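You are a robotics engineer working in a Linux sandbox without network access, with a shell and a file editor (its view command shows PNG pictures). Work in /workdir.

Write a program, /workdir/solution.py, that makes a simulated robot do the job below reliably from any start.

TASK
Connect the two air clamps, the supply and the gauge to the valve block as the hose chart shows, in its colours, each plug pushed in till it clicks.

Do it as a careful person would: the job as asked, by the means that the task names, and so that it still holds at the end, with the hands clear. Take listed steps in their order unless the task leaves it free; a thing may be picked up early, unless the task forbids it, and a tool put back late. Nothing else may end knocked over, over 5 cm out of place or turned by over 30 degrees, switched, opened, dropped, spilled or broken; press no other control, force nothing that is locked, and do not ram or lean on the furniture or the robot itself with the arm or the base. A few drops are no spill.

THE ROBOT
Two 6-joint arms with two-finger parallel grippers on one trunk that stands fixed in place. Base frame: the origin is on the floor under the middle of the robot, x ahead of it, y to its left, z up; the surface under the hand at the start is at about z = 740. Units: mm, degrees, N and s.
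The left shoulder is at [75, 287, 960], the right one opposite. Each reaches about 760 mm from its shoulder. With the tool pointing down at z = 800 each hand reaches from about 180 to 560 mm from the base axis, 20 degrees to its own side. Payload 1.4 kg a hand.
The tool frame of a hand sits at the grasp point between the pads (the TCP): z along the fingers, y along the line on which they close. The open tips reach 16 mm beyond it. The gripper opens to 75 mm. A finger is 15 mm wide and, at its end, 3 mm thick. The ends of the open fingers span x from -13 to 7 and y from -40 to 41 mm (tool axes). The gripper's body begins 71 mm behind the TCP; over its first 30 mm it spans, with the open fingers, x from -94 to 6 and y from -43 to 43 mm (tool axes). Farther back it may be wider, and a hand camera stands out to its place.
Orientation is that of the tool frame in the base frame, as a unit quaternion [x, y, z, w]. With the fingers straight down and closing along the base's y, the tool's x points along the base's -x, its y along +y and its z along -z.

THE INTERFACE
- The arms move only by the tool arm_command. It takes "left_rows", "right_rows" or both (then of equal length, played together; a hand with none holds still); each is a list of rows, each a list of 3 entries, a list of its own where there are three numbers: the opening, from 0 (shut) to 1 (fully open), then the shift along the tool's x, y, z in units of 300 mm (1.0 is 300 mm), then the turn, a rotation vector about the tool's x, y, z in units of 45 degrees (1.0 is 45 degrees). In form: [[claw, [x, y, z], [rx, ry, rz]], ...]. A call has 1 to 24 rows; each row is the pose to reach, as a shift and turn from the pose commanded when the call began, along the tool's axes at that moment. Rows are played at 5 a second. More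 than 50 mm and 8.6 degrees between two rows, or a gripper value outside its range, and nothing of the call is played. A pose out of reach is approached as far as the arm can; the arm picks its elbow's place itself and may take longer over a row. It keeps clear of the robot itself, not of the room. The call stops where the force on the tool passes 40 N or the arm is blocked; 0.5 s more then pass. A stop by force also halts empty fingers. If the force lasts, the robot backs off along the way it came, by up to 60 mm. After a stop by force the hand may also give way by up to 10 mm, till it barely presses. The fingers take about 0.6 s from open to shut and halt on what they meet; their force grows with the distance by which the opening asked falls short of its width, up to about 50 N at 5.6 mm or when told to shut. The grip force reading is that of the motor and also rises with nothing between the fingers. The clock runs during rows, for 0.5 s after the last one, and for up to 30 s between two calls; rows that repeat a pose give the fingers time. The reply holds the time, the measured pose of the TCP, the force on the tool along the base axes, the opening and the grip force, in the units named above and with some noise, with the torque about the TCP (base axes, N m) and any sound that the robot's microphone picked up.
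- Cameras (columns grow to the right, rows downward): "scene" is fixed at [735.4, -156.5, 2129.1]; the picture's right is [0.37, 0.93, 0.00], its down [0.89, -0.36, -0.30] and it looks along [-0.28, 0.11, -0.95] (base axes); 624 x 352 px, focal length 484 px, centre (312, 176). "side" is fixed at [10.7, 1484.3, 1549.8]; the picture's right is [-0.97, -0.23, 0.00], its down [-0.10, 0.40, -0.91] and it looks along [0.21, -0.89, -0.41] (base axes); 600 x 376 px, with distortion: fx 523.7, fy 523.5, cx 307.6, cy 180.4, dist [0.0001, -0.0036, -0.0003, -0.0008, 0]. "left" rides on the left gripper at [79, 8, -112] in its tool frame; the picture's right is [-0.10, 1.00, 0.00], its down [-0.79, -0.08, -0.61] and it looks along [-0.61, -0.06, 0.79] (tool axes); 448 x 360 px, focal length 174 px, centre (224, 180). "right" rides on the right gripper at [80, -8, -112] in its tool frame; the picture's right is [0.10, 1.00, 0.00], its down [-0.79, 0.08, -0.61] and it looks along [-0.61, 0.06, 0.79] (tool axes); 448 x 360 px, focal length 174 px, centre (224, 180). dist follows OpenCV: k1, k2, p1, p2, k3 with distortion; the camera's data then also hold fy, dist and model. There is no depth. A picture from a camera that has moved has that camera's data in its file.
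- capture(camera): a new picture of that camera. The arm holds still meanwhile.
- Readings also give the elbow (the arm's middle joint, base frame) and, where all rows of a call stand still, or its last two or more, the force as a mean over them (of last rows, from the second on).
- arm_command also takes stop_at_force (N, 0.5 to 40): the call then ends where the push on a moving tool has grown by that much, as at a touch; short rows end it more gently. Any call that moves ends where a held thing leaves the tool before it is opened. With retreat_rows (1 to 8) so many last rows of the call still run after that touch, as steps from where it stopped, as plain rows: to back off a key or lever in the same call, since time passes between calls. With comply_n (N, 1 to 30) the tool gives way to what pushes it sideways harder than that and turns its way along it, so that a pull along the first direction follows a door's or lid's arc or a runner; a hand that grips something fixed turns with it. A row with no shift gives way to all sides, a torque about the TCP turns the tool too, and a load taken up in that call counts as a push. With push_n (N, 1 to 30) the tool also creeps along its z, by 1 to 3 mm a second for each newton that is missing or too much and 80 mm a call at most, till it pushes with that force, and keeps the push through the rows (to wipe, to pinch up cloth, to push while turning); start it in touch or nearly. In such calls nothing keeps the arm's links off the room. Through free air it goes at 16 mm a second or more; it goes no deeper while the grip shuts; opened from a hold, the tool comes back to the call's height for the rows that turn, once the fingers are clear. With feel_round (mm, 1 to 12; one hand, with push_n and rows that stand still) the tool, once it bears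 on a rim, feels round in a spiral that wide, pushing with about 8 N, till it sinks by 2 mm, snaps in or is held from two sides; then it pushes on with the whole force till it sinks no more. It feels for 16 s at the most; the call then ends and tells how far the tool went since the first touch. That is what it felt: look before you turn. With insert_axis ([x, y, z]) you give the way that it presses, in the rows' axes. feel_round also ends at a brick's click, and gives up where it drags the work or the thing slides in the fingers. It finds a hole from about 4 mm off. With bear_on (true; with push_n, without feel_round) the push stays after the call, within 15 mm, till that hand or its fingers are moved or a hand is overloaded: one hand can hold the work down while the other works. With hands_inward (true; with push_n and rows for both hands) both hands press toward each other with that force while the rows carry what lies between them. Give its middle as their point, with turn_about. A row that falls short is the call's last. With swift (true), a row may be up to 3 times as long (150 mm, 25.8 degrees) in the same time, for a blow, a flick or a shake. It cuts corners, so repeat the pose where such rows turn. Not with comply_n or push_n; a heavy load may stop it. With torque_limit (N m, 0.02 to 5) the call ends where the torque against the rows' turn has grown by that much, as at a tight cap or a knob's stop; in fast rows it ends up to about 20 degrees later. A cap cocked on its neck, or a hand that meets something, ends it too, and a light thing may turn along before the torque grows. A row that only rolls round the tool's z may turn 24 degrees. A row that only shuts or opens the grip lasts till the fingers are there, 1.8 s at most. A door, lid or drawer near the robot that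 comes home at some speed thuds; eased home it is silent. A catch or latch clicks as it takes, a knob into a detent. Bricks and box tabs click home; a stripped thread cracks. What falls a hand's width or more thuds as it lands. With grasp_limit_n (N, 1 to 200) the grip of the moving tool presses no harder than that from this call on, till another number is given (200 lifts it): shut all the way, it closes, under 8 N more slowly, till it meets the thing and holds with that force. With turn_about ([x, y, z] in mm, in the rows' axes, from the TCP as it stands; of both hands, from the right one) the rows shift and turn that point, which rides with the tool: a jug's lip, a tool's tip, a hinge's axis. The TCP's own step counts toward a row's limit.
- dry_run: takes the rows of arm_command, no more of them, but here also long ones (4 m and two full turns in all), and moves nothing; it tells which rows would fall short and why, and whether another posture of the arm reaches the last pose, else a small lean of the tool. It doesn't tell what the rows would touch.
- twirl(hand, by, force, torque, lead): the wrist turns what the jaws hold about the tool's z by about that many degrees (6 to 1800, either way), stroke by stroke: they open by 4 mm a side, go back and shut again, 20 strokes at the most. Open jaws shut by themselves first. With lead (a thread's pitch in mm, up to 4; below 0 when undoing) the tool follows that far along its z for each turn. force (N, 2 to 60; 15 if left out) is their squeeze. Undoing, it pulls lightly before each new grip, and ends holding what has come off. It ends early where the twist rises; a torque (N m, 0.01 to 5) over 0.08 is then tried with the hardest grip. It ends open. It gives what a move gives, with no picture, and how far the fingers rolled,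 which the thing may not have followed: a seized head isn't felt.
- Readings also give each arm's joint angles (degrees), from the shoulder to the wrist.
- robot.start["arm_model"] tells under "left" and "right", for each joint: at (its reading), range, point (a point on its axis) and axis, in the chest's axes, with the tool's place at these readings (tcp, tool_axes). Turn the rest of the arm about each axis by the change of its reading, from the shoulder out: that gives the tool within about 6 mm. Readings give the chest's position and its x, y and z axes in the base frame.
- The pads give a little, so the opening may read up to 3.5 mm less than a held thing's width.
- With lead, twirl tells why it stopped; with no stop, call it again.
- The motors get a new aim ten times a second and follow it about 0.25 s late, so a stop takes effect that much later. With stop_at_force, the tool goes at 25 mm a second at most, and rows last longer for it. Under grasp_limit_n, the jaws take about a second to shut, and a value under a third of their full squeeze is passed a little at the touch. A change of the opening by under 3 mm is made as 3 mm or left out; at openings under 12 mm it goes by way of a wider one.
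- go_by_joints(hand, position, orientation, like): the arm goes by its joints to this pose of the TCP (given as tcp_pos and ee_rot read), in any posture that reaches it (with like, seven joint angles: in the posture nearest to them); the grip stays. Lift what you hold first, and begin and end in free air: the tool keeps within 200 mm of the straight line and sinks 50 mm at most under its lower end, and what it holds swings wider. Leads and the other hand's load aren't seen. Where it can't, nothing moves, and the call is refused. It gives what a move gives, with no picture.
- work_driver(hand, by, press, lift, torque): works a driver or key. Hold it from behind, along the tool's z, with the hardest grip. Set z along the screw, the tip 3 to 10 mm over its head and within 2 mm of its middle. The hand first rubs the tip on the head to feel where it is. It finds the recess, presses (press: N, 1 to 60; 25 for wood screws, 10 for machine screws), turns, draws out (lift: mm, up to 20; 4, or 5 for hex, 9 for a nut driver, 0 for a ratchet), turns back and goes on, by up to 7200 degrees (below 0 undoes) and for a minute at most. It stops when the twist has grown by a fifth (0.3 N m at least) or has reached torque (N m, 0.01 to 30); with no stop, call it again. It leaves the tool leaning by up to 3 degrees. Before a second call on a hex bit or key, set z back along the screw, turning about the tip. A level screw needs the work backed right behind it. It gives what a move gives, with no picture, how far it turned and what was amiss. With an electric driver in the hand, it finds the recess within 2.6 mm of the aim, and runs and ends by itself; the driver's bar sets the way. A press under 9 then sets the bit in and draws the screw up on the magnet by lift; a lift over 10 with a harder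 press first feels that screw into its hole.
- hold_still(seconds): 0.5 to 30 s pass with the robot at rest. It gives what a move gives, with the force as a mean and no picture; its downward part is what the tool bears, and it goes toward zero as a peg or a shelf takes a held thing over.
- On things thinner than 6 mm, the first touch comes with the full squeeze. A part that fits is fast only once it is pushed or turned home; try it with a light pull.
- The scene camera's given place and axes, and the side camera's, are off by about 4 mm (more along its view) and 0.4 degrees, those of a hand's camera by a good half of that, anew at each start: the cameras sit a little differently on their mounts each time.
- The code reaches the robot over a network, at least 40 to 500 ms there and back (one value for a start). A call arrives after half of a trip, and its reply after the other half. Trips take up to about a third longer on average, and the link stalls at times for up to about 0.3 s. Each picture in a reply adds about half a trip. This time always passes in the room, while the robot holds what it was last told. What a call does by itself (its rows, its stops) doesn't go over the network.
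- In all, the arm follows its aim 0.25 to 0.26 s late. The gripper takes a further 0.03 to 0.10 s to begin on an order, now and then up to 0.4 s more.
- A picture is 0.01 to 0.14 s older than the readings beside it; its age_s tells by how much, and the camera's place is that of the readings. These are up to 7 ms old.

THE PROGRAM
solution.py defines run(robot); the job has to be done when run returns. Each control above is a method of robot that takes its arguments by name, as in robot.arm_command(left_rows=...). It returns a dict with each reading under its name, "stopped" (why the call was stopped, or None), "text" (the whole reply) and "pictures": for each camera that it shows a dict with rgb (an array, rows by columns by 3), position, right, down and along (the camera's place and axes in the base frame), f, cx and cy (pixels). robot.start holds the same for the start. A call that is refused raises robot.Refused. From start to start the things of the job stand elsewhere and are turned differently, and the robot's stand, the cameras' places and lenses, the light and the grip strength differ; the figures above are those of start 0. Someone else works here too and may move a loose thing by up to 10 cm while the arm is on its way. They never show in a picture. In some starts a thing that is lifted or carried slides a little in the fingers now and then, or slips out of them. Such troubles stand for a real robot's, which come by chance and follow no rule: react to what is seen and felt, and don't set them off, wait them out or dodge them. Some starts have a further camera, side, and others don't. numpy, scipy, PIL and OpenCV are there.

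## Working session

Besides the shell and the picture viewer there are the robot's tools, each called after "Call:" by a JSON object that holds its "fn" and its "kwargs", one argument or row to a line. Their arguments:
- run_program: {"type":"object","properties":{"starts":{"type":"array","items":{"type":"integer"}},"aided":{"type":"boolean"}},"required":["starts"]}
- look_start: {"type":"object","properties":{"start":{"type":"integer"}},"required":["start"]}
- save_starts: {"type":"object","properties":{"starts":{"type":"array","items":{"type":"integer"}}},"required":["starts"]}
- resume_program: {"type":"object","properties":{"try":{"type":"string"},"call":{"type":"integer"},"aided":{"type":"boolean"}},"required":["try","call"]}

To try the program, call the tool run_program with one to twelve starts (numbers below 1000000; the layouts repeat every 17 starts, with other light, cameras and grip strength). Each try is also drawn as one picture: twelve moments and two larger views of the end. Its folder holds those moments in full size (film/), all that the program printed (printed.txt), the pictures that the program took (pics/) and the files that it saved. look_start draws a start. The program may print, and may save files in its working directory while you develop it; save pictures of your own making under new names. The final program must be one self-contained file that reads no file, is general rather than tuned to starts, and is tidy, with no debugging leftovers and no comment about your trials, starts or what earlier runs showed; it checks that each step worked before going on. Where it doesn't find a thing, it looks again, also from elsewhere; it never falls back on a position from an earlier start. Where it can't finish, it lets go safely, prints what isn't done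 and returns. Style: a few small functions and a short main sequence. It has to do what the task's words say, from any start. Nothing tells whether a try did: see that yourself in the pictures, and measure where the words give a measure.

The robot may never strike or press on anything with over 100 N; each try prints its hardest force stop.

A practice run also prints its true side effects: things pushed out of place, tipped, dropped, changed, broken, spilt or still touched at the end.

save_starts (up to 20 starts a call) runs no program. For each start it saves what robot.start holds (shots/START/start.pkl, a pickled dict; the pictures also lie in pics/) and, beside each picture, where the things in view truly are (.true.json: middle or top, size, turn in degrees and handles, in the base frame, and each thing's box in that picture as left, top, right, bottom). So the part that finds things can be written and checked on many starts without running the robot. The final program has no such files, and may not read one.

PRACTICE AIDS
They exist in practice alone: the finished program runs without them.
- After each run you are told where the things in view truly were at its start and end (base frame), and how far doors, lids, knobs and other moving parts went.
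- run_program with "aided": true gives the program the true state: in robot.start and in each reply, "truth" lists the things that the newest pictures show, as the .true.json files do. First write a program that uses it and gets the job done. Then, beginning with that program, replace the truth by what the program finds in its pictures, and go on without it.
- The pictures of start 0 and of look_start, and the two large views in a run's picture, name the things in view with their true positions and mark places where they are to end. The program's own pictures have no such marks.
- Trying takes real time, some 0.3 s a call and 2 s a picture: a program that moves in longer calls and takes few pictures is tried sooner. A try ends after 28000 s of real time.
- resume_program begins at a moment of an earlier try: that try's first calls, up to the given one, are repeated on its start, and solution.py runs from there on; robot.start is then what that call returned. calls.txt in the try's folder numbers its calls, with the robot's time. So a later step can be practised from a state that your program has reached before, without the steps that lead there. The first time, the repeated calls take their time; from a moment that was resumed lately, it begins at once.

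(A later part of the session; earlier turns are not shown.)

```bash
cd /workdir && cat src/plan.py
```

```text
# Choosing what to do next

def seated(port):
    return Plug(COLOUR[port], PORTS[port] - SLEEVE * AHEAD, np.eye(3), port=port)


def in_bore(views, port):
    """The plug that the views show in this port's bore, or None."""
    guess = replace(seated(port), centre=seated(port).at(-4))
    near = [view for view in views if in_sight(view, guess.at([-25, 0, 12], 0, 4)).all()]
    shown = [sample(cover(view, guess.colour), view.project(guess.at([-6, 0, 6], 0, 4))).mean() for view in near]
    if min(shown, default=0) < 0.6:
        return None
    plug = fit_plug(sorted(near, key=lambda view: norm(view.place - guess.centre)), guess, np.array([5, 2, 2, 3, 3]))
    return replace(plug, port=port, mate=seated(OTHER_END[port])) if plug.score > 0.8 else None


def behind(view, plug, others, near):
    """Whether one of the others shows in the view so near to where this plug does."""
    places = [view.at_height(view.project(other.centre), plug.centre[2]) for other in others]
    return any(norm(place - plug.centre) < near for place in places)


def sightings(views, view, colour, fitted):
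    """What may be a loose plug in one view, checked in the others: flat, propped up by its hose, or on top of hoses."""
    for z, dip in [(REST_Z, 0), (REST_Z + 6, 24), (PORT_Z - 2, 0)]:
        spots = grid(np.arange(-330, 30, 2.5), np.arange(-650, 650, 2.5), [z])
        for guess in find_plugs(view, colour, spots[in_sight(view, spots)], dip):
            if behind(view, guess, fitted, 22):
                continue
            body = guess.at([-25, 0, 14], 0, 4)
            others = [other for other in views if other is not view and in_sight(other, body).all()]
            if guess.raised:
                plug = fit_plug([view, *others], guess, np.array([10, 10, 10, 10, 8]), (6, 4, 3, 2, 1.5))
                sound = plug.raised and plug.score > 0.7 and plug.centre[0] < -25 and others and guess.score > 0.4
            else:
                plug = fit_plug([view, *others], guess, np.array([4, 4, 1.5, 10, 8]), (4, 3, 2, 1.5), grounded=True)
                sound = plug.score > 0.55 and plug.dip > -10 and plug.at(-60)[0] < 10
            if sound:
                plug.score *= guess.score ** 0.5
                yield view, plug


def loose_plugs(views, colour, filled):
    """The plugs of one colour that are not fitted, the surest first."""
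    fitted, plugs = [seated(port) for port in filled if COLOUR[port] == colour], []
    seen = [sighting for view in views for sighting in sightings(views, view, colour, fitted)]
    doubts = [norm(view.place - np.r_[plug.centre[:2], TABLE_Z]) / plug.score ** 4 for view, plug in seen]
    for view, plug in (seen[k] for k in np.argsort(doubts)):
        bodies = np.reshape([other.at(np.arange(-28, 15, 4)) for other in plugs + fitted], (-1, 3))
        if not behind(view, plug, plugs, 14) and all(norm(bodies - plug.centre, axis=1) > 12):
            plugs.append(plug)
    return sorted(plugs, key=lambda plug: -plug.score)


def pair_up(view, ends, complete):
    """The pairs of ends that clearly belong to one hose each."""
    links = link_costs(view, ends) - (28 if complete else 16)
    pairs = [pair for pair in itertools.combinations(range(len(ends)), 2) if links[pair] < 0]
    choices = [(), *zip(pairs), *(two for two in itertools.combinations(pairs, 2) if not set(two[0]) & set(two[1]))]
    costs = np.array([sum(links[pair] for pair in choice) for choice in choices])
    likely = [set(choice) for choice, cost in zip(choices, costs) if cost < costs.min() + 4]
    return [(ends[i], ends[j]) for i, j in set.intersection(*likely)]


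def assign_ports(views, colour, filled):
    """The loose plugs of one colour; those whose hose can be followed get their mate and their port."""
    routes = [ports for c, *ports in CHART if c == colour and not filled.issuperset(ports)]
    ends = [seated(port) for route in routes for port in route if port in filled]
    loose = loose_plugs(views, colour, filled)[:2 * len(routes) + 1 - len(ends)] if routes else []
    ends += loose
    if len(routes) == 1 and len(ends) == 2 and loose:
        hoses = [ends]
    else:
        hoses = pair_up(views[0], ends, len(ends) >= 2 * len(routes)) if loose else []
    fresh = [route for route in routes if filled.isdisjoint(route)]
    middle = np.mean([plug.centre[1] for plug in loose]) if len(loose) > 2 else 0
    for one, other in hoses:
        one.mate, other.mate = other, one
        if one.port is not None and other.port is None:
            other.port = OTHER_END[one.port]
        elif one.port is None and fresh:
            on_left = one.centre[1] + other.centre[1] > 2 * middle
            swap = (other.centre - one.centre) @ (one.axes[:, 1] + other.axes[:, 1]) > 0
            one.port, other.port = fresh.pop(0 if on_left else -1)[::-1 if swap else 1]
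    return loose


def stiff_parts(ports):
    """Points along the plugs fitted at these ports."""
    return np.reshape([seated(port).at(np.arange(-28, 15, 7)) for port in ports], (-1, 3))


def hanging(port):
    """Where the first half of a hose will hang that is fitted at this port and at its other end."""
    across, angles = SPAN[port] / 2, np.linspace(0, np.pi / 2, 30)
    deep = np.sqrt(2 * (HOSE_LENGTH / np.pi) ** 2 - across ** 2)
    return seated(port).at(-FERRULE - deep * np.sin(angles), across * (1 - np.cos(angles)), -12 * angles ** 2)


def laid(plug, x, y, mate_y):
    """The plug at this place on the table, turned outwards the more the wider its hose is spread."""
    yaw = np.sign(y - mate_y) * np.clip(abs(y - mate_y) / 2 - 55, 0, 50)
    return replace(plug, centre=np.array([x, y, REST_Z]), axes=turn(yaw * UP))


def spread(plug):
    """How far a plug lies from the port of its mate, towards its own."""
    return (PORT_Y[OTHER_END[plug.port]] - plug.centre[1]) * np.sign(SPAN[plug.port])


def dragged(plug):
    """Roughly where a plug will lie once its mate is fitted: a narrow hose springs open, a wide one is drawn along."""
    spreads, x, mate_y = [100, 115, 160, 245, 280], max(plug.centre[0], -125), PORT_Y[OTHER_END[plug.port]]
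    x = np.interp(spread(plug), spreads, [-35, x, x, x, -100])
    apart = np.interp(spread(plug), spreads, [105, 155, 160, 240, 190])
    return laid(plug, x, mate_y - np.sign(SPAN[plug.port]) * apart, mate_y)


def off_plug(plug, points, shifts):
    """The points' places along and beside a plug that is shifted so, and where the fingers pass their heights."""
    local = (points - plug.centre - shifts[..., None, :]) @ turn(plug.yaw * UP)
    return local[..., 0], abs(local[..., 1]), -8 - np.tan(np.radians(TILT)) * (points[:, 2] - plug.centre[2])


def cramp(plug, points, room, shifts=np.zeros(3)):
    """How much the points (0 to 1) are in the way of fingers that take this plug and need so much room to each side."""
    along, beside, fingers = off_plug(plug, points, shifts)
    return (np.clip((22 - abs(along - fingers)) / 10, 0, 1) * np.clip((room - beside) / 12, 0, 1)).max(-1, initial=0)


def trapped(plug, port):
    """Whether a plug lies within the loop of the hose at that port, and would have to wind round it to get out."""
    here, home = (np.array([plug.centre[1], PORT_Y[plug.port]]) - PORT_Y[port]) / SPAN[port]
    return 0 < here < 1 and not 0 < home < 1


def burden(plug, above, shifts=np.zeros(3)):
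    """How badly a plug is buried under what is above: points of fitted plugs, points of raised hoses, new loops."""
    if plug.raised:
        return np.zeros(shifts.shape[:-1])
    stiff, hoses, loops = above
    caught = plug.port is not None and any(trapped(plug, port) for port in loops)
    return cramp(plug, stiff, 44, shifts) + cramp(plug, hoses, 32, shifts) + 1.5 * caught


def second_burden(plug, above):
    """How badly a plug will be buried, or pushed forward under the ports, if its mate is fitted first."""
    later = burden(dragged(plug), above, np.outer([-14, 0, 14], LEFT)).mean()
    return later + 0.4 * burden(plug, above) + np.clip((145 - spread(plug)) / 60, 0, 3)


class Scene:
    """What one survey shows: loose plugs, plugs lodged in a bore that have not clicked, and raised hoses."""

    def __init__(self, views, latched, missed):
        self.lodged = [plug for port in range(len(PORTS)) if port not in latched and (plug := in_bore(views, port))]
        filled = latched | {plug.port for plug in self.lodged}
        self.views, self.filled, self.missed = views, filled, missed
        colours = sorted(set(COLOUR.values()))
        self.covers = [np.max([cover(view, colour) for colour in colours], axis=0) for view in views]
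        self.plugs = [plug for colour in colours for plug in assign_ports(views, colour, filled)]
        halves = [trace(views[0], seated(port), beam=100)[0][0] for port in filled]
        self.hoses = np.concatenate([stiff_parts(filled), *halves])

    def above(self, ports=frozenset()):
        """The fitted plugs, the raised hoses and the new loops once these ports are filled as well."""
        filled = self.filled | ports
        return (stiff_parts(filled), np.concatenate([self.hoses, *map(hanging, ports)]),
                [port for port in ports if OTHER_END[port] in filled])

    def misses(self, plug, along):
        return sum(norm(spot - plug.at(along)) < 12 for spot in self.missed)

    def effort(self, plug, along=0):
        """How hard it is to take a plug so far along its axis: what is above, beside and before it, and past misses."""
        misses, shift = self.misses(plug, along), along * plug.axes[:, 0]
        if plug.raised:
            return 0.7 * misses
        feet = plug.at(*grid(np.arange(-14, 7, 3) + along, [-16, -14, -12, 12, 14, 16], [-3]).T)
        slants = [abs((view.place - plug.centre) @ plug.axes[:, 1]) / (view.place[2] - TABLE_Z)
                  + norm(view.place - plug.centre) / 500 - 3 * in_sight(view, feet).mean() for view in self.views]
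        k = np.argmin(slants)
        beside = np.mean(sample(self.covers[k], self.views[k].project(feet)) > 0.5)
        pinned = (norm(self.hoses - plug.at(along - 8), axis=1) < 18).any()
        roots = cramp(plug, stiff_parts(self.filled) - 14 * AHEAD, 26, shift)
        walled = np.clip((plug.at(along - 8)[0] + 30) / 8, roots, 1)
        return burden(plug, self.above(), shift) + beside + 1.5 * pinned + 3 * walled + 0.7 * misses

    def trouble(self, plug, above):
        """How hard it will be to fit a plug's hose, begun at the better end, under what is above."""
        if plug.port is None or plug.mate.port in self.filled:
            return burden(plug, above)
        orders = [ends for ends in ((plug, plug.mate), (plug.mate, plug)) if STAGE[ends[0].port] <= STAGE[ends[1].port]]
        return min(burden(first, above) + second_burden(second, above) for first, second in orders)

    def harm(self, plug, coming):
        """By how much filling these ports adds to a plug's trouble."""
        return self.trouble(plug, self.above(coming)) - self.trouble(plug, self.above())

    def cost(self, plug):
        """How hard it is to fit this plug next, and its mate afterwards."""
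        return self.effort(plug) + (0 if plug.mate.port in self.filled else second_burden(plug.mate, self.above()))

    def way_out(self, plug, along=0):
        """The shift that takes fingers and plug from under the raised hoses and the ports, best towards its port."""
        shifts = grid(np.arange(-75, 46, 5), np.arange(-48, 49, 3), [0])
        ahead, beside, fingers = off_plug(plug, self.hoses, shifts)
        fingers = fingers + along
        room = np.minimum(np.hypot(np.maximum(abs(ahead - fingers) - 9, 0), np.maximum(beside - 5, 0)) - 17,
                          np.hypot(ahead - np.clip(ahead, fingers, NOSE), beside) - 16).min(1, initial=0)
        homeward = 0 if plug.port is None else np.sign(PORT_Y[plug.port] - plug.centre[1])
        return shifts[np.argmin(norm(shifts, axis=1) - 0.3 * homeward * shifts[:, 1] - 4 * room
                                + 4 * np.maximum(plug.at(NOSE)[0] + shifts[:, 0] + 30, 0))]

    def moves(self, plug, coming):
        """Places to lay a plug down before the coming ports are filled, each with what that gains, the best first."""
        own, start = 0 if plug.port is None else SPAN[plug.port], plug.centre[1]
        sooner = coming.union(*STAGES[:STAGE.get(plug.port, 0)])
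        above = self.above(sooner - self.filled - {plug.port, OTHER_END.get(plug.port)})
        others = np.reshape([other.at(np.arange(-25, 30, 10)) for other in self.plugs if other is not plug], (-1, 3))
        trouble, moves = self.trouble(plug, above), []
        for x, y in grid([-110, -80], start + np.r_[-150:-23:6, 24:151:6]):
            spot = laid(plug, x, y, plug.mate.centre[1] if own else y)
            along, beside, _ = off_plug(spot, others, np.zeros(3))
            cost = (self.trouble(spot, above) + cramp(spot, self.hoses, 36) + abs(y - start) / 600 + (x < -100) / 10
                    + 2 * (np.clip((34 - beside) / 10, 0, 1) * (abs(along) < 38)).max(initial=0)
                    + 0.45 * sum(min(y, start) < PORT_Y[port] < max(y, start) for port in self.filled))
            if own:
                apart = (plug.mate.centre[1] - y) * np.sign(own)
                cost += abs(apart - np.clip(apart, 150 if plug.mate.port in self.filled else 60, 215)) / 30
                cost += max(-np.sign(PORT_Y[plug.port]) * y, 0) / 150
            moves.append((trouble - cost, spot))
        return sorted(moves, key=lambda move: -move[0])
```

```bash
cd /workdir && cat src/job.py; cat src/dbg.py src/r1.py
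```

```text
# Doing the job

def park(arm):
    """Takes the hand clear of the work, by way of a higher place if something stops it."""
    rest = np.array([230, arm.sign * 400, 980]) - np.r_[arm.row.state[:2], 0], tool_axes(0, 0)
    if not arm.move(rest) and not arm.move((arm.pose()[0] + 50 * UP, rest[1]), rest):
        print(f"The {arm.side} hand did not get to its resting place.")


def find_row(arm):
    """Looks for the row of ports, then at it from several sides to learn the arm's errors. Tells if it found it."""
    lookouts = ((330, 60, 900, 40), (360, 160, 900, 35), (340, -20, 880, 40), (400, 60, 920, 30), (320, 110, 930, 35),
                (380, 20, 880, 35), (390, 120, 880, 35))
    for x, y, z, tilt in lookouts:
        arm.move((np.array([x, arm.sign * y, z]) - np.r_[arm.row.state[:2], 0], tool_axes(0, tilt)))
        arm.look()
        if arm.oriented:
            for x, y, z, yaw, tilt in ((-80, 70, 830, 0, 35), (-90, 180, 830, 25, 25), (-110, 330, 850, -25, 30)):
                arm.move((np.array([x, arm.sign * y, z]), tool_axes(arm.sign * yaw, tilt)))
                arm.look()
            break
    park(arm)
    return arm.oriented


def survey(arm, again, missed):
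    """A far view and two near ones of this arm's side, from elsewhere when it looks again.

    A port whose bore shows with no plug in it counts as empty again.
    """
    views, shift = [], np.array([[0, 0], [-25, -65], [15, 65]][again % 3])
    for x, y, z in ((-200, 150, 950), (-80, 320, 860), (-80, 110, 860)):
        place = np.r_[(shift + [x, y]) * [1, arm.sign], z]
        arm.move((place, tool_axes(0, 0)))
        if arm.angles[3] > WRIST_BEND:
            arm.move((place - 12 * AHEAD, tool_axes(0, 10)))
        views.append(arm.look())
    arm.row.filled -= {port for view in views for port in view.ports if not in_bore(views, port)}
    return Scene(views, arm.row.filled, missed)


def grasp_pose(plug, along=0, tilt=TILT):
    """The fingertips beside the back of the sleeve, or so far along the plug's axis from there."""
    R = tool_axes(plug.yaw, tilt)
    pinch = plug.at(along - 8) + along / 8 * UP
    return np.r_[pinch[:2], max(pinch[2] - 2, REST_Z)] - 11.5 * R[:, 2], R


def clears_units(p, R):
    """Whether the gripper's body stays before the units or over them."""
    x, y, z = (p + grid([-94], [-43, 0, 43], [-71]) @ R.T).T
    return all((x < 12) | (z > np.where(abs(y) > 300, 885, 856)))


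def gets_at(arm, plug, along, tilt):
    """Whether the hand can take a plug so, with some room to spare."""
    p, R = grasp_pose(plug, along, tilt)
    margins = [-20, 0, 56], [-12, 0, -3], [8, -12 * arm.sign, -6]
    return clears_units(p, R) and arm.reaches(*((p + margin, R) for margin in margins))


def lean_for(arm, plug, along=0, tilts=TILTS):
    """The first of these tilts at which the hand gets at a plug, or None."""
    return next((tilt for tilt in tilts if gets_at(arm, plug, along, tilt)), None)


def port_tilts(arm, port):
    """The tool's tilts for pushing a plug into a port, the best first. A greater one spares a stretched arm."""
    stretched = not arm.reaches((seated(port).at(50) + GRIP, tool_axes(0, TILT)))
    return (TILT + 8, TILT) if stretched else (TILT, TILT + 8, TILT - 8)


def steer(arm, p, R, lean, weights):
    """Aims beyond a pose to get the hand there against hoses and friction, as long as that helps. Returns that lean."""
    worst = 20
    for _ in range(3):
        miss = (p - arm.pose()[0]) * weights
        if not 3 < norm(miss) < worst or norm(lean + miss) > 24:
            break
        arm.glide([p + lean, p + lean + miss, p + lean + miss], (2, 7), R, (0.7, 0.2))
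        lean, worst = lean + miss, 0.85 * norm(miss)
    return lean


def straddle(arm, p, R, above, aside):
    """Comes down aside with shut fingers, slides over the plug, which nudges raised hoses away, opens and goes down."""
    low = p + 0.42 * above
    arm.glide([p + above, p + above + aside, low + aside, low], (3, 4, 6) if aside.any() else (0, 4, 0), R, (0.8, 0.6))
    arm.gap = OPEN_GAP
    arm.glide([low, low], [9], R, (0.7, 0.1))
    lean = steer(arm, low, R, np.zeros(3), [1, 1, 0.5])
    arm.glide([low + lean, p + lean, p + lean], (8, 3), R, (0.7, 0.3))
    return steer(arm, p, R, lean, [0.7, 0.6, 1])


def pick(arm, scene, plug, along, tilt):
    """Takes a plug, presses it flat on the table if its hose props it up, and draws it out from under what is above.

    A thin hose is taken with the fingertips right down on the table. Tells whether the grip has the right width.
    """
    p, R = grasp_pose(plug, along, tilt)
    above, arm.gap = turn(plug.yaw * UP) @ [-13, 0, 54], SHUT_GAP
    arm.move((np.r_[(p + above)[:2], 860], R), (p + above + 8 * UP, R))
    arm.wobble(p + above, R)
    deeper = 4 * min(scene.misses(plug, along), 2) if plug.raised and plug not in scene.lodged else 0
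    plug = find_hose([arm.look()], plug, along, 8) if along < -FERRULE else find_again(arm.look(), plug)
    if plug is None:
        return False
    (p, R), out = grasp_pose(plug, along, tilt), 0 * UP if plug.raised else scene.way_out(plug, along)
    p = p - deeper * UP
    lean = straddle(arm, p, R, above, out * (cramp(plug, scene.hoses, 25, along * plug.axes[:, 0]) > 0.1))
    if any(abs((arm.pose()[0] - p) @ turn(plug.yaw * UP)) > [8, 12, 7]):
        return False
    flat = np.r_[p[:2], REST_Z - 11.5 * R[2, 2]]
    if along == 0 and p[2] > flat[2] + 1.5 and not plug.raised:
        arm.grip(LIGHT_GAP)
        arm.glide([p + lean, flat + lean, flat + lean], (8, 3), R)
        steer(arm, flat, R, lean, [0, 0, 1])
        p = flat
    elif along < -FERRULE:
        arm.glide([p + lean, p + lean - 6 * UP, p + lean - 6 * UP], (4, 3), R, (0.6, 0.3))
    arm.grip(SHUT_GAP)
    thinnest = 11.5 if along == 0 else 3.2
    return thinnest < arm.width < 15.5 and arm.move((p + out + 6 * UP, R), stride=12) and arm.width > thinnest


def carry(arm, goal, height, axes):
    """Lifts the held plug so high and brings the hand down on the goal."""
    p, R = arm.pose()
    way = (np.r_[p[:2], max(height, p[2])], R), (np.r_[min(goal[0], -85), goal[1], height], axes), (goal, axes)
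    for k in range(len(way)):
        if arm.move(*way[k:], stride=20):
            break


def passes_fitted(arm, y):
    """Whether a fitted hose is in the hand's way to this y."""
    low, high = sorted((arm.pose()[0][1], y))
    return any(low - 25 < PORT_Y[port] < high + 25 for port in arm.row.filled)


def let_go(arm):
    """Opens the fingers, backs them out along their length and lifts the hand."""
    arm.grip(OPEN_GAP)
    p, R = arm.pose()
    clear = p - 45 * R[:, 2]
    clear[0] = max(clear[0], min(p[0], -145))
    arm.move((clear, R), (np.r_[clear[:2], 870], R))


def held_plug(view, colour, tilt):
    """A plug that was taken at this tilt, in the tool's frame, if it sits well and no other hose is caught with it."""
    p, R = view.tool
    axes = R @ tool_axes(0, tilt).T
    guess = Plug(colour, p + 11.5 * R[:, 2] + 8 * axes[:, 0], axes)
    sleeve = view.project(guess.at(*grid(np.arange(-10, 11, 5), [-4, 0, 4], [6]).T))
    if any(sample(cover(view, other), sleeve).mean() > 0.25 for other in set(COLOUR.values()) - {colour, "white"}):
        return None
    plug = max((fit_plug([view], guess, np.array([4, 3.5, 1.5, 8, 1.5]), start=start) for start in (0, 7, -7)),
               key=lambda plug: plug.score)
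    slid = (plug.centre - guess.centre) @ plug.axes[:, 0]
    if view.gap < 11 or plug.score < 0.3 or not -7 < slid < 12 or norm(turn_of(plug.axes @ axes.T)) > 14:
        return None
    return Plug(colour, (plug.centre - p) @ R, R.T @ plug.axes)


def before(arm, port):
    """The place of the plug's nose from which the hand's camera sees the bore over it, between the fingers."""
    return PORTS[port] + [-24, 3 * arm.sign, -7]


def line_up(arm, port, tilt):
    """Brings the held plug level before the port. Returns its nose in the tool's frame and the tool's axes, or None."""
    R = tool_axes(0, tilt)
    nose = (NOSE * AHEAD - GRIP) @ R
    for aside in (0, 0, 4, -4):
        goal = before(arm, port) + aside * LEFT
        arm.wobble(goal + [-11, 0, 4.5] - R @ nose, R)
        arm.creep(nose, goal)
        view = arm.look()
        held = held_plug(view, COLOUR[port], tilt)
        if held is None:
            return None
        nose, level = held.at(NOSE), turn(AHEAD * -np.degrees(np.arcsin(held.axes[1, 2]))) @ held.axes.T
        if norm(turn_of(level @ R.T)) > 4:
            R = level
        elif port in view.ports or len(view.ports) > 2:
            break
    return nose, R


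def touch(arm, nose, mouth):
    """Creeps ahead till the nose meets the port, and returns its place, or None if something holds it back before.

    A nose that is late is farther back on the camera's line of sight than it seemed, hence higher, so the way sinks.
    """
    def creep(depth, rise):
        arm.creep(nose, mouth + [depth, 0, rise])
        p, R = arm.pose()
        return p + R @ nose - mouth - [depth, 0, rise]

    creep(-13, -3)
    if not any(norm(creep(-5 + k, -0.3) * [0.5, 1, 1]) < 2.2 + k for k in range(3)):
        return None
    for depth, rise in ((9, -1), (16, -3.5), (23, -6)):
        x, y, z = creep(depth, rise) + [depth, 0, rise]
        if x < depth - 2:
            break
    return mouth + [x, y, max(z, -0.42 * x - 1)]


def press(arm, place, R, force):
    """Pushes the plug ahead with this force and eases off. Returns how far the hand has gone from the place."""
    ramp = np.linspace(0, force, 2 + force // 4)[1:]
    forces = np.r_[1, 2, ramp, [force] * 3, ramp[-2::-1], 0]
    offsets = arm.dither(len(forces), 0.45)
    offsets[:2] = 0
    arm.strain([place + 4 * AHEAD] * len(forces), R, offsets, forces)
    return arm.pose()[0] - place


def holds(arm, R, force):
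    """Pulls at the plug with this force and withdraws the hand. Tells whether the bore held it back."""
    start, rows = arm.pose()[0], np.arange(11)
    way = np.outer(np.interp(rows, [5, 10], [0, 30]), AHEAD)
    forces = np.interp(rows, [0, 3, 5, 8], [0, force, force, 0])
    through = arm.strain(start - way, R, arm.dither(len(rows), 0.6), -forces)
    arm.aim = arm.reading
    return through and arm.width > 11 and arm.pose()[0][0] > start[0] - 14


def push_home(arm, port, R):
    """Pushes a plug that is in its bore till it clicks, gripping anew for each push. Tells whether it is latched."""
    for force in (35, 35, 37):
        press(arm, arm.pose()[0], R, force)
        if arm.clicked:
            return True
        arm.grip(OPEN_GAP - 3)
        R = tool_axes(0, port_tilts(arm, port)[0])
        arm.wobble(seated(port).at(-6, 0, -3) + GRIP, R)
        arm.grip(SHUT_GAP)
        if arm.width < 11:
            return False
    return holds(arm, R, 12)


def insert(arm, port, tilt):
    """Feels for the bore with the held plug and pushes it home. Tells whether it is latched."""
    for aside, up in ((0, 0.8), (0, 2.3), (2.2, 1.5), (-2.2, 1.5), (0, 4), (0, -1.5)):
        lined = line_up(arm, port, tilt) if arm.width > 11 else None
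        place = touch(arm, lined[0], PORTS[port] + [0, aside, up]) if lined else None
        if place is None:
            break
        (nose, R), arm.clicked = lined, False
        went = press(arm, place - R @ nose, R, 13)
        entered = 1.5 < went[0] < 13 and norm(went[1:]) < 6
        if arm.clicked or (entered or holds(arm, R, 1)) and push_home(arm, port, R):
            return True
    return False


def bring(arm, scene, plug, R):
    """Carries the held plug to the place before its port, over the hoses that are fitted."""
    waiting = Plug(plug.colour, before(arm, plug.port) - (NOSE + 11) * AHEAD + 4 * UP, np.eye(3))
    goal = waiting.centre + GRIP + scene.way_out(waiting)
    over = passes_fitted(arm, goal[1])
    if over and plug.mate.port not in scene.filled and plug.yaw * np.sign(plug.centre[1] - goal[1]) > 20:
        arm.move((arm.pose()[0] + 5 * UP, R))
    carry(arm, goal, goal[2] + 42 * over, R)


def lay_down(arm, spot, along, tilt):
    """Carries the held plug to a spot on the table."""
    goal, R = grasp_pose(spot, along, tilt)
    carry(arm, goal - 2 * UP, 832 if passes_fitted(arm, goal[1]) else goal[2] + 25, R)


def connect(arm, scene, plug, tilt):
    """Takes a plug to its port and pushes it home, or else lays it down before the port."""
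    R, arm.clicked = tool_axes(0, tilt), False
    if pick(arm, scene, plug, 0, tilt):
        if plug not in scene.lodged:
            bring(arm, scene, plug, R)
        if plug in scene.lodged and push_home(arm, plug.port, R) or insert(arm, plug.port, tilt):
            arm.row.filled.add(plug.port)
        elif arm.width > 11:
            lay_down(arm, laid(plug, -80, PORT_Y[plug.port], plug.mate.centre[1]), 0, tilt)
    else:
        scene.missed.append(plug.at(0))
    let_go(arm)


def drag(arm, scene, handles, spots):
    """Lays a plug on the first of the spots that the arm gets at, by the first such handle. Tells whether it tried."""
    spot = next((spot for spot in spots[:30] if gets_at(arm, spot, 0, TILT)), None)
    for plug, along in handles if spot else []:
        backwards = along < -FERRULE and abs(plug.yaw) > 135
        plug, goal = (end.reversed(along - 8) if backwards else end for end in (plug, spot))
        tilt = lean_for(arm, plug, along, sorted(TILTS, key=lambda tilt: not gets_at(arm, goal, along, tilt)))
        if tilt is not None:
            if pick(arm, scene, plug, along, tilt):
                lay_down(arm, goal, along, tilt)
            else:
                scene.missed.append(plug.at(along))
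            let_go(arm)
            return True
    return False


def shift(arm, scene, plug, spots):
    """Lays a plug elsewhere, taken wherever that is easiest. If it lies crosswise, it is rather swung by its hose."""
    handles = [(find_hose(scene.views, plug, along, -along // 5), along) for along in (-42, -64, -86, -108)]
    handles = [(plug, 0), (plug, -20)] + [handle for handle in handles if handle[0]]
    rate = 1 / 120 if abs(plug.yaw) > CROSSWISE else -1 / 120
    return drag(arm, scene, sorted(handles, key=lambda handle: scene.effort(*handle) + rate * handle[1]), spots)


def straighten(arm, scene, ends):
    """Swings a hose that lies crosswise round its front plug. Fitted as it lies, it would throw one end astray."""
    rear, front = sorted(ends, key=lambda end: end.centre[0])
    y, side = front.centre[1], np.sign(rear.yaw)
    shift(arm, scene, rear, [laid(rear, -90, y + side * apart, y) for apart in (75, 45, 15)])


def fetch(arm, scene, port):
    """Swings a fitted hose towards this empty port if its free plug is out of sight or reach. Tells whether it tried."""
    if OTHER_END[port] not in scene.filled or not any(port in view.ports for view in scene.views):
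        return False
    fitted, side = seated(OTHER_END[port]), -np.sign(SPAN[port])
    bend = np.array([-170, fitted.centre[1] + 110 * side, REST_Z])
    spots = [Plug(fitted.colour, bend + 205 * R[:, 0], R) for R in turn(side * np.outer([65, 80, 95], UP))]
    return drag(arm, scene, far_handles(scene.views, fitted), spots)


def reseat(arm, scene, ports):
    """Pushes home a plug that is lodged in one of these ports. Tells whether there is one."""
    plug = next((plug for plug in scene.lodged if plug.port in ports), None)
    if plug:
        connect(arm, scene, plug, port_tilts(arm, plug.port)[0])
    return plug is not None


def within_reach(arm, plug):
    """Whether the hand gets at the plug or at the hose just behind it."""
    return any(lean_for(arm, plug, along) is not None for along in (0, -42))


def step(arm, scene, ports, shifts):
    """Fits a plug to one of these ports, or first moves what would make trouble. Tells whether it found work."""
    plugs = sorted((plug for plug in scene.plugs if plug.port in ports), key=scene.cost)
    plug = next((plug for plug in plugs if within_reach(arm, plug)), None)
    if plug is None:
        return False
    tilt, ends = lean_for(arm, plug, tilts=port_tilts(arm, plug.port)), (plug, plug.mate)
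    if min(abs(end.yaw) for end in ends) > CROSSWISE and shifts[plug.port] < 4:
        straighten(arm, scene, ends)
        shifts[plug.port] += 1
        return True
    coming = ports & {plug.port, plug.mate.port}
    stuck = tilt is None or scene.effort(plug) > 2.3 + 0.7 * shifts[plug.port]
    movers = [plug] if stuck else [other for other in scene.plugs if (
        plug.mate.port not in scene.filled if other in ends else scene.harm(other, coming) > 0.4)]
    moves = {other: scene.moves(other, coming) for other in movers if within_reach(arm, other)}
    gains = {other: moves[other][0][0] - scene.effort(other) for other in moves}
    mover = max(gains, key=gains.get, default=None)
    if stuck or mover and gains[mover] > 0.35 + 0.1 * shifts[plug.port] ** 2:
        shift(arm, scene, mover, [spot for _, spot in moves[mover]])
        shifts[plug.port] += 1
    else:
        connect(arm, scene, plug, tilt)
    return True


def untangle(arm, scene, ports):
    """Draws the outermost plug whose hose could not be followed farther out. Tells whether there is one."""
    strays = [plug for plug in scene.plugs if plug.port is None and plug.colour in map(COLOUR.get, ports)]
    for plug in sorted(strays, key=lambda plug: scene.effort(plug) - arm.sign * plug.centre[1] / 50):
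        if within_reach(arm, plug):
            spots = [spot for _, spot in scene.moves(plug, set()) if arm.sign * (spot.centre - plug.centre)[1] > 50]
            return shift(arm, scene, plug, spots)
    return False


def serve(arm, ports, missed, shifts):
    """Fills these ports stage by stage as far as this arm can. Tells whether any was empty."""
    again, idle = 0, 0
    for count in range(STEPS):
        scene = survey(arm, again, missed)
        empty = ports - arm.row.filled
        if not empty or idle > 3:
            return count > 0
        due = empty if idle > 2 else empty & STAGES[min(map(STAGE.get, empty))]
        busy = (reseat(arm, scene, empty) or step(arm, scene, due, shifts)
                or idle == 2 and (untangle(arm, scene, due) or any(fetch(arm, scene, port) for port in due)))
        idle = 0 if busy else idle + 1
        again = again + 1 if empty.isdisjoint(arm.row.filled) else 0
    return True


def work(left, right):
    """Each arm fills its half of the row, then both help where they reach, till a last look finds all ports filled."""
    row, missed, shifts = left.row, [], np.zeros(len(PORTS))
    serve(right, STAGES[0], missed, shifts)
    park(right)
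    for k, arm in enumerate([left, right] * ROUNDS):
        mine = (arm.sign * PORT_Y > 0) | (k > 1) & (arm.sign * (PORT_Y + row.state[1]) > -80)
        busy = serve(arm, set(np.nonzero(mine)[0].tolist()), missed, shifts)
        park(arm)
        if not busy and len(row.filled) == len(PORTS):
            return


def run(robot):
    row = Row()
    arms = [Arm(robot, side, row) for side in ("left", "right")]
    try:
        park(arms[1])
        if all([find_row(arm) for arm in arms]):
            work(*arms)
    except (robot.Refused, ValueError) as trouble:
        print("Stopped:", trouble)
        for arm in arms:
            let_go(arm)
    for port in sorted(set(range(len(PORTS))) - row.filled):
        print(f"Not done: no {COLOUR[port]} plug has clicked into {PORT_NAMES[port]}.")

import pickle as _pk, time as _tm, sys as _sys, traceback as _tb
np.set_printoptions(suppress=True,precision=1,linewidth=170,floatmode='fixed',sign=' ')
LOG=[];EV=[];TAG=[''];TRUTH=[None];CALLS=[0];ARMS={}
class _Counting:
    def __init__(s,r): s._r=r;s.start=r.start;s.Refused=r.Refused
    def __getattr__(s,n):
        f=getattr(s._r,n)
        def g(**k):
            r=f(**k);CALLS[0]+=1
            x=[l for l in r['text'].split('\n') if 'out of reach' in l or not l.startswith(('left','right','clock','chest','stops so','taken'))] if n!='dry_run' else []
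            if x: P('   !',[y.replace('; the commanded pose is now the measured one','').replace('stopped in ','')[:130] for y in x])
            return r
        return g
_F=open('dbg.txt','w');_print=print
def print(*a,**k): _print(*a,file=_F,flush=True)
def P(*a): print(f'[{CALLS[0]}]',*a)
def _look(self):
    r=self.robot.capture(camera=self.side);picture=r['pictures'][self.side];TRUTH[0]=r.get('truth')
    v=self.register(picture)
    LOG.append(dict(pic=dict(picture,rgb=cv2.imencode('.png',picture['rgb'])[1]),side=self.side,place=v.place,axes=v.axes,tool=v.tool,gap=v.gap,seen=v.ports,angles=self.angles,reading=self.reading,state=self.row.state.copy(),cov=self.row.cov.copy(),filled=set(self.row.filled),tag=_sys._getframe(1).f_code.co_name,truth=TRUTH[0],call=CALLS[0]))
    v.n=len(LOG)-1
    return v
Arm.look=_look
_init=Arm.__init__
def _i(self,*a): _init(self,*a);ARMS[self.side]=self
Arm.__init__=_i
SNAP={}
def snap():
    a=ARMS['left'];SNAP[CALLS[0]]=dict(state=a.row.state.copy(),cov=a.row.cov.copy(),filled=set(a.row.filled),arms={k:dict(aim=x.aim,gap=x.gap,looked=x.looked,oriented=x.oriented) for k,x in ARMS.items()})
def dump():
    _pk.dump(LOG,open('log.pkl','wb'));_pk.dump(SNAP,open('snap.pkl','wb'))
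def rel(a):
    p,R=a.pose();k=abs(PORT_Y-p[1]).argmin();return f'{p-[0,PORT_Y[k],PORT_Z] if TAG[0]=="insert" else p} {turn_of(R@tool_axes(0,TILT).T)} w{a.width} t{a.reply["clock"]:.0f}'
def wrap(name,after,owner=None,before=None):
    f=getattr(owner,name) if owner else globals()[name]
    def g(*a,**k):
        if not owner and name in('pick','insert','survey','carry','let_go'): TAG[0]=name;snap()
        if before: before(*a,**k)
        r=f(*a,**k);after(r,*a,**k);return r
    setattr(owner,name,g) if owner else globals().__setitem__(name,g)
def ps(p): return f'{p.colour} {p.centre[:2].round().astype(int)} y{p.yaw:.0f} d{p.dip:.0f} s{p.score:.2f}'+(f' RAISED{p.centre[2]:.0f}' if p.raised else '')
LIMIT=[1800]
def _sv(r,arm,again,missed):
    if arm.reply['clock']>LIMIT[0]: raise TimeoutError
    P('SURVEY',arm.side,'pic',len(LOG)-3,sorted(arm.row.filled),f't{arm.reply["clock"]:.0f}')
    for p in r.lodged: P('LODGED',p.port,p.centre-seated(p.port).centre,p.score)
    for p in sorted(r.plugs,key=lambda p:-p.centre[1]):
        if arm.sign*p.centre[1]>-160: print('       ',ps(p),'->',p.port,f'e{r.effort(p):.2f}','' if p.port is None else f'c{r.cost(p):.2f}')
wrap('survey',_sv)
wrap('connect',lambda *a:None,before=lambda arm,sc,p,t:P('CONNECT',ps(p),'->',p.port,'tilt',round(t)))
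wrap('shift',lambda *a:None,before=lambda arm,sc,p,a:P('SHIFT',ps(p),'to',a and ps(a[0])))
wrap('fetch',lambda r,arm,sc,port:P('FETCH',port,r))
wrap('find_again',lambda r,v,p:P('   again',ps(r) if r else None,'pic',len(LOG)-1))
wrap('find_hose',lambda r,v,p,a,k:len(v)==1 and P('   again',ps(r) if r else None,'hose',a,'pic',len(LOG)-1))
wrap('pick',lambda r,arm,sc,p,*a:P('  pick',a,r,rel(arm)))
wrap('straddle',lambda r,arm,p,R,ab,a:P('   aside',a,'lean',r) if a.any() or r.any() else 0)
wrap('way_out',lambda r,sc,p,al=0:r.any() and P('   out' if p.centre[2]<775 else '   lane',r),Scene)
wrap('carry',lambda r,arm,g,h,R:P('  carry',g,round(h),'err',arm.pose()[0]-g,'w',arm.width))
wrap('let_go',lambda r,arm:None)
def _hp(r,v,c,t):
    T=tool_axes(0,TILT);P('  held',None if r is None else f'{T@r.centre} {turn_of(T@r.axes)}','w',v.gap,'ports',LOG[-1]['seen'],'pic',len(LOG)-1)
wrap('held_plug',_hp)
NOSE_T=[np.zeros(3)]
def _n(arm):
    p,R=arm.pose();n=p+R@NOSE_T[0];k=abs(PORT_Y-n[1]).argmin();return f'{n-PORTS[k]} {turn_of(R@tool_axes(0,TILT).T)}'
def _cr(r,arm,tip,goal):
    NOSE_T[0]=tip;p,R=arm.pose()
    if goal[0]>0: P('   touch',_n(arm),'prev',*EV[-2:])
    EV.append(p+R@tip-goal)
wrap('creep',_cr,Arm)
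def _st(r,arm,p,R,s,f=0):
    if TAG[0]!='insert' or np.ndim(f)==0: P('   wob',len(p),arm.pose()[0]-p[-1],'F',np.array(arm.reply[arm.side+'_wrist_force']))
    else: P(f'   push {f[abs(f).argmax()]:.0f}',_n(arm))
wrap('strain',_st,Arm)
wrap('holds',lambda r,arm,R,f:P('   holds',f,r))
wrap('lay_down',lambda r,arm,s,al,t:TAG[0]=='carry' and P('  laid',ps(s)))
wrap('insert',lambda r,arm,port,t:P(' insert',port,r))
_lc=link_costs
def link_costs(v,pl):
    r=_lc(v,pl);print('      links',pl[0].colour,[f'P{p.port}' if p.port is not None else int(p.centre[1]) for p in pl],r[np.triu_indices(len(pl),1)]);return r
_run=run
def run(robot):
    print('wall',_tm.strftime('%H:%M:%S'))
    try: main(_Counting(robot))
    except Exception: _tb.print_exc(file=_F)
    dump()
    _print('FILLED',len(ARMS['left'].row.filled))
    print('FILLED',sorted(ARMS['left'].row.filled),'cpu',round(_tm.process_time()),'wall',_tm.strftime('%H:%M:%S'))
main=_run
def restore(robot,run,call):
    S=_pk.load(open(__import__('glob').glob(f'/workdir/runs/{run}*/snap.pkl')[0],'rb'))[call];CALLS[0]=call
    row=Row();row.state,row.cov,row.filled=S['state'],S['cov'],S['filled']
    arms=[Arm(robot,s,row) for s in('left','right')] if 'left_joint angles' in robot.start else None
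    for a in arms:
        a.__dict__.update(S['arms'][a.side])
    return arms
def truth_of(arm,colour,origin,port):
    r=arm.robot.capture(camera=arm.side);m=np.r_[origin,0]+PORTS[port]
    t=min((t for t in r['truth'] if t['name']==colour+' hose plug'),key=lambda t:norm(np.array(t['centre'])-m))
    LOG.append(dict(pic=r['pictures'][arm.side]))
    return f"TRUE nose {np.array(t['centre'])+[26,0,0]-m} yaw {t['yaw']+90} tilt {t['tilt']} pic {len(LOG)-1}"

def work(left,right):
    missed,shifts=[],np.zeros(12);LIMIT[0]=900
    serve(right,STAGES[0],missed,shifts);park(right)
    serve(left,set(range(6)),missed,shifts);park(left)
def coarse(arm):
    global match_row
    pic=arm.robot.capture(camera=arm.side)['pictures'][arm.side];v=View(pic);B=find_bores(v);row=arm.row
    W=v.at_height(B,PORT_Z)[:,:2]-row.state[:2];free=[k for k in range(12) if k not in row.filled]
    best=max(((sum(norm(W-PORTS[k,:2]-d,axis=1).min()<7 for k in free)-norm(d)/100,tuple(d)) for d in grid(np.arange(-30,31,2),np.arange(-22,23,2))))
    pairs=[(k,B[norm(W-PORTS[k,:2]-best[1],axis=1).argmin()]) for k in free if norm(W-PORTS[k,:2]-best[1],axis=1).min()<7]
    old=match_row;match_row=lambda b:list(pairs);v=arm.register(pic);match_row=old;arm.oriented=True
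    P('coarse',best,v.ports)
def main(robot):
    if robot.start['clock']<10: return _run(robot)
    row=Row();arms=[Arm(robot,s,row) for s in('left','right')];LIMIT[0]=robot.start['clock']+330
    row.filled={1,2,3,4,5,10}
    row.state[:3]=[488,-50,0];row.cov[:3,:3]=np.diag([3,3,.3])**2
    arms[0].move((np.array([-90,-60,860]),tool_axes(0,25)));coarse(arms[0])
    for x, y, z, yaw, tilt in ((-90, -30, 850, 0, 30), (-90, 60, 870, 10, 25),(-90, 180, 850, 25, 25), (-110, 330, 850, -25, 30)):
        arms[0].move((np.array([x,y,z]),tool_axes(yaw,tilt)));P(arms[0].look().ports)
    serve(arms[0],set(range(6)),[],np.zeros(12))
```

```bash
cd /workdir && ls runs | tail -15; cat sm2.sh; cat t2.py; d=$(ls -d runs/064_start255*); grep -v -E "wob|push|touch|links" $d/dbg.txt | sed -n '150,260p' | cut -c1-170
```

```text
063_start221
063_start238
063_start85
064_start136
064_start255
064_start272
064_start289
064_start306
064_start92
064_start93
064_start94
064_start95
064_start96
064_start97
064_start98
#!/bin/bash
python3 sm.py $1 x | sed -E 's/<laid[^>]*>/laid/; s/t\([^)]*\) //g; s/ s[01]\.[0-9]+//; s/ p([0-9]+) t[0-9]+/ p\1/; s/13N:[0-9.]+ (35N:[0-9.]+ )?\*35N:[0-9.]+ //; s/pick\+ (h )+//; s/o$//; s/13N:[0-9.]+ -1N:[-0-9.]+ <holds 1 False> (h )+/miss /g' | grep -vE -- "-> [0-9]+ (tilt 38 )?(a\([^)]*\) )?OK$" | grep -vE "^$|^o$" | cut -c1-170
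from lib import *
L=logs(sys.argv[1]);ids=list(map(int,sys.argv[4:]))
mont([up(bgr(L[i],float(sys.argv[3]))) for i in ids],int(sys.argv[2]),labels=[f"{i} {L[i].get('tag')} {L[i].get('seen')}" for i in ids])
[281]   pick (0, 30.0) True [-132.0  117.7  760.4] [ 0.1 -0.2  4.6] w13.4 t479
[282]   carry [-77.0 201.0 792.3] 792 err [-11.4  -3.8  -5.6] w 13.4
[285]   held [ 14.3   5.0 -10.9] [ 0.0  2.2  1.0] w 13.4 ports [0, 3, 4, 6, 7] pic 50
[290]    ! ['row 12 (left hand): the arm was blocked']
[295]    ! ['heard: snap', 'row 12 (left hand): the arm was blocked']
[295]  insert 2 True
[303] SURVEY left pic 51 [1, 2, 5, 10] t523
        yellow [-118  389] y98 d13 s0.84 -> 3 e0.00 c0.00
        yellow [-214  374] y103 d4 s0.76 -> 0 e0.00 c4.00
        red [-94  20] y-40 d5 s0.78 -> None e1.36 
        blue [ 6 -5] y8 d-8 s0.55 -> None e4.63 
        red [-68 -24] y38 d3 s0.97 -> 6 e0.17 c0.17
        blue [-146  -97] y31 d1 s0.92 -> 7 e0.60 c1.68
        blue [-101 -146] y37 d-1 s0.87 -> 9 e0.50 c1.23
[309] SURVEY left pic 54 [1, 2, 5, 10] t534
        yellow [-118  390] y97 d14 s0.78 -> 3 e0.00 c0.00
        yellow [-214  376] y105 d2 s0.73 -> 0 e0.00 c4.00
        red [-94  20] y-40 d-2 s0.70 -> 4 e1.00 c1.00
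        blue [ 4  1] y-17 d13 s0.39 -> None e5.00 
        red [-65 -26] y40 d-0 s0.87 -> 6 e0.00 c0.00
        blue [-145 -100] y27 d6 s0.98 -> 7 e0.31 c1.35
        blue [ -98 -148] y34 d3 s0.94 -> 9 e0.33 c1.12
[312] CONNECT red [-94  20] y-40 d-2 s0.70 -> 4 tilt 30
[315]    again red [-95  19] y-40 d1 s0.70 pic 57
[315]    out [-5 -9  0]
[319]    aside [-5 -9  0] lean [ 2.0  0.5 -4.7]
[321]   pick (0, 30.0) True [-111.0   21.9  759.0] [  0.1   0.1 -40.1] w13.4 t562
[322]   carry [-77.0  69.0 792.3] 834 err [ 0.4 -3.5 11.2] w 13.4
[325]   held [14.8  5.0 -9.6] [ 0.0  0.6  0.4] w 13.4 ports [4, 6, 7, 8, 9] pic 58
[330]    ! ['row 14 (left hand): the arm was blocked']
[335]    ! ['heard: snap', 'row 14 (left hand): the arm was blocked']
[335]  insert 4 True
[343] SURVEY left pic 59 [1, 2, 4, 5, 10] t608
        yellow [-117  390] y97 d13 s0.84 -> 3 e0.00 c0.00
        yellow [-213  375] y103 d4 s0.83 -> 0 e0.00 c4.00
        blue [ 2  1] y-9 d6 s0.37 -> None e5.38 
        red [-68 -23] y38 d2 s0.97 -> 6 e0.14 c0.14
        blue [-144  -94] y30 d2 s0.92 -> 7 e0.60 c1.72
        blue [ -98 -143] y37 d-1 s0.85 -> 9 e0.50 c1.19
[346] SHIFT yellow [-213  375] y103 d4 s0.83 to yellow [-90 465] y0 d-0 s0.83
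[369]    again yellow [-207  376] y101 d-0 s0.92 hose -86 pic 62
[375]   pick (-86, 0) True [-190.2  283.0  761.7] [-26.6  21.9  98.4] w5.2 t641
[376]   carry [-184.0  465.0  757.0] 784 err [  2.1 -20.9  10.3] w 5.2
[376]   laid yellow [-90 465] y0 d-0 s0.83
[384] SURVEY left pic 63 [1, 2, 4, 5, 10] t657
        yellow [-87 450] y1 d-3 s0.80 -> 0 e0.12 c3.20
        yellow [-64 326] y-5 d-1 s0.81 -> 3 e0.00 c0.00
        red [-64 -25] y39 d-0 s0.93 -> 6 e0.00 c0.00
        blue [-145 -100] y27 d5 s0.96 -> 7 e0.43 c1.48
        blue [ -99 -148] y31 d6 s0.95 -> 9 e0.33 c1.11
[389] CONNECT yellow [-64 326] y-5 d-1 s0.81 -> 3 tilt 30
[392]    again yellow [-65 321] y-6 d1 s0.81 pic 66
[397]   pick (0, 30.0) True [-79.4 323.7 759.4] [ 0.2  0.5 -5.9] w13.6 t680
[398]   carry [-77.0 113.0 792.3] 834 err [ 9.8  7.3  6.4] w 13.6
[401]   held [ 15.0   5.2 -10.4] [-0.0  0.7  1.7] w 13.4 ports [3, 6, 7, 8] pic 67
[406]    ! ['row 14 (left hand): the arm was blocked']
[411]    ! ['heard: snap', 'row 14 (left hand): the arm was blocked']
[411]  insert 3 True
[419] SURVEY left pic 68 [1, 2, 3, 4, 5, 10] t727
        yellow [-95 280] y33 d-0 s0.91 -> 0 e0.00 c0.00
        red [  3  45] y-6 d5 s0.45 -> None e5.48 
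        blue [ 2  1] y-8 d5 s0.38 -> None e5.33 
        red [-68 -24] y38 d2 s0.97 -> 6 e0.14 c0.14
        blue [-146  -97] y32 d-0 s0.93 -> None e0.60 
        blue [-101 -146] y34 d2 s0.87 -> None e0.50 
[422] CONNECT yellow [-95 280] y33 d-0 s0.91 -> 0 tilt 30
[425]    again yellow [-94 278] y33 d2 s0.91 pic 71
[430]   pick (0, 30.0) True [-107.3  270.5  759.1] [  0.4   0.1  33.2] w13.4 t749
[431]   carry [-77.0 349.0 792.3] 792 err [-12.3 -10.1  -5.2] w 13.6
[434]   held [ 15.2   4.9 -11.4] [ 0.0  0.7  3.2] w 13.4 ports [] pic 72
[437]   held [ 14.8   5.1 -11.3] [-0.0  1.7  2.7] w 13.4 ports [0] pic 73
[442]    ! ['row 11 (left hand): the arm was blocked']
[447]    ! ['heard: snap', 'row 11 (left hand): the arm was blocked']
[447]  insert 0 True
[455] SURVEY left pic 74 [0, 1, 2, 3, 4, 5, 10] t800
        red [-2 43] y-19 d14 s0.28 -> None e5.48 
        blue [ 1  0] y-8 d6 s0.42 -> None e5.43 
        red [-67 -23] y38 d1 s0.97 -> 6 e0.14 c0.14
        blue [-149  -93] y16 d16 s0.88 -> 7 e0.50 c1.67
        blue [-105 -141] y17 d17 s0.77 -> 9 e0.38 c1.05
[462] SURVEY right pic 77 [0, 1, 2, 3, 4, 5, 10] t814
        red [-68 -22] y41 d3 s0.82 -> 6 e0.00 c0.00
        blue [-145  -99] y31 d6 s0.94 -> 7 e0.19 c1.21
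        blue [ -99 -150] y38 d2 s0.89 -> 9 e0.00 c0.77
        white [ -73 -265] y-6 d1 s0.74 -> 8 e0.23 c0.23
        white [ -79 -322] y9 d1 s0.92 -> 11 e0.00 c2.16
[465] CONNECT red [-68 -22] y41 d3 s0.82 -> 6 tilt 30
[468]    again red [-69 -22] y41 d5 s0.82 pic 80
[473]    aside [ 0  0  0] lean [-2.0 -1.2 -5.2]
[475]   pick (0, 30.0) True [-79.5 -31.2 761.6] [ 0.5 -0.1 41.5] w13.4 t842
[476]   carry [-77.0 -25.0 792.3] 792 err [ 1.9  2.6  5.3] w 13.4
[479]   held [ 13.6   0.3 -11.2] [-0.0  0.9  2.1] w 13.4 ports [6, 7, 8, 9] pic 81
[484]    ! ['heard: snap', 'row 13 (right hand): the arm was blocked']
[484]  insert 6 True
[492] SURVEY right pic 82 [0, 1, 2, 3, 4, 5, 6, 10] t876
        blue [-113  -75] y25 d6 s0.88 -> 7 e1.17 c2.19
        blue [ -92 -150] y34 d1 s0.89 -> 9 e0.00 c1.68
        white [ -73 -266] y-6 d1 s0.94 -> 8 e0.00 c0.00
        white [ -78 -322] y9 d1 s0.90 -> 11 e0.00 c2.09
[497] CONNECT blue [ -92 -150] y34 d1 s0.89 -> 9 tilt 30
[500]    again blue [ -93 -149] y34 d4 s0.89 pic 85
[504]    aside [ 0  0  0] lean [ 0.5  1.4 -3.9]
[506]   pick (0, 30.0) True [-101.2 -156.7  761.5] [ 0.2 -0.5 34.3] w13.4 t902
[507]   carry [ -77.0 -201.0  792.3] 792 err [ 2.6  5.3  3.2] w 13.3
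[510]   held [ 13.5   0.8 -11.5] [ 0.0 -1.0  1.0] w 13.4 ports [7, 8, 9, 11] pic 86
[515]    ! ['heard: snap', 'row 11 (right hand): the arm was blocked']
[515]  insert 9 True
[523] SURVEY right pic 87 [0, 1, 2, 3, 4, 5, 6, 9, 10] t935
        blue [-114  -64] y41 d6 s0.85 -> 7 e1.31 c1.31
        white [ -73 -266] y-6 d1 s0.92 -> 8 e0.00 c0.00
        white [ -78 -322] y9 d1 s0.90 -> 11 e0.00 c2.08
```

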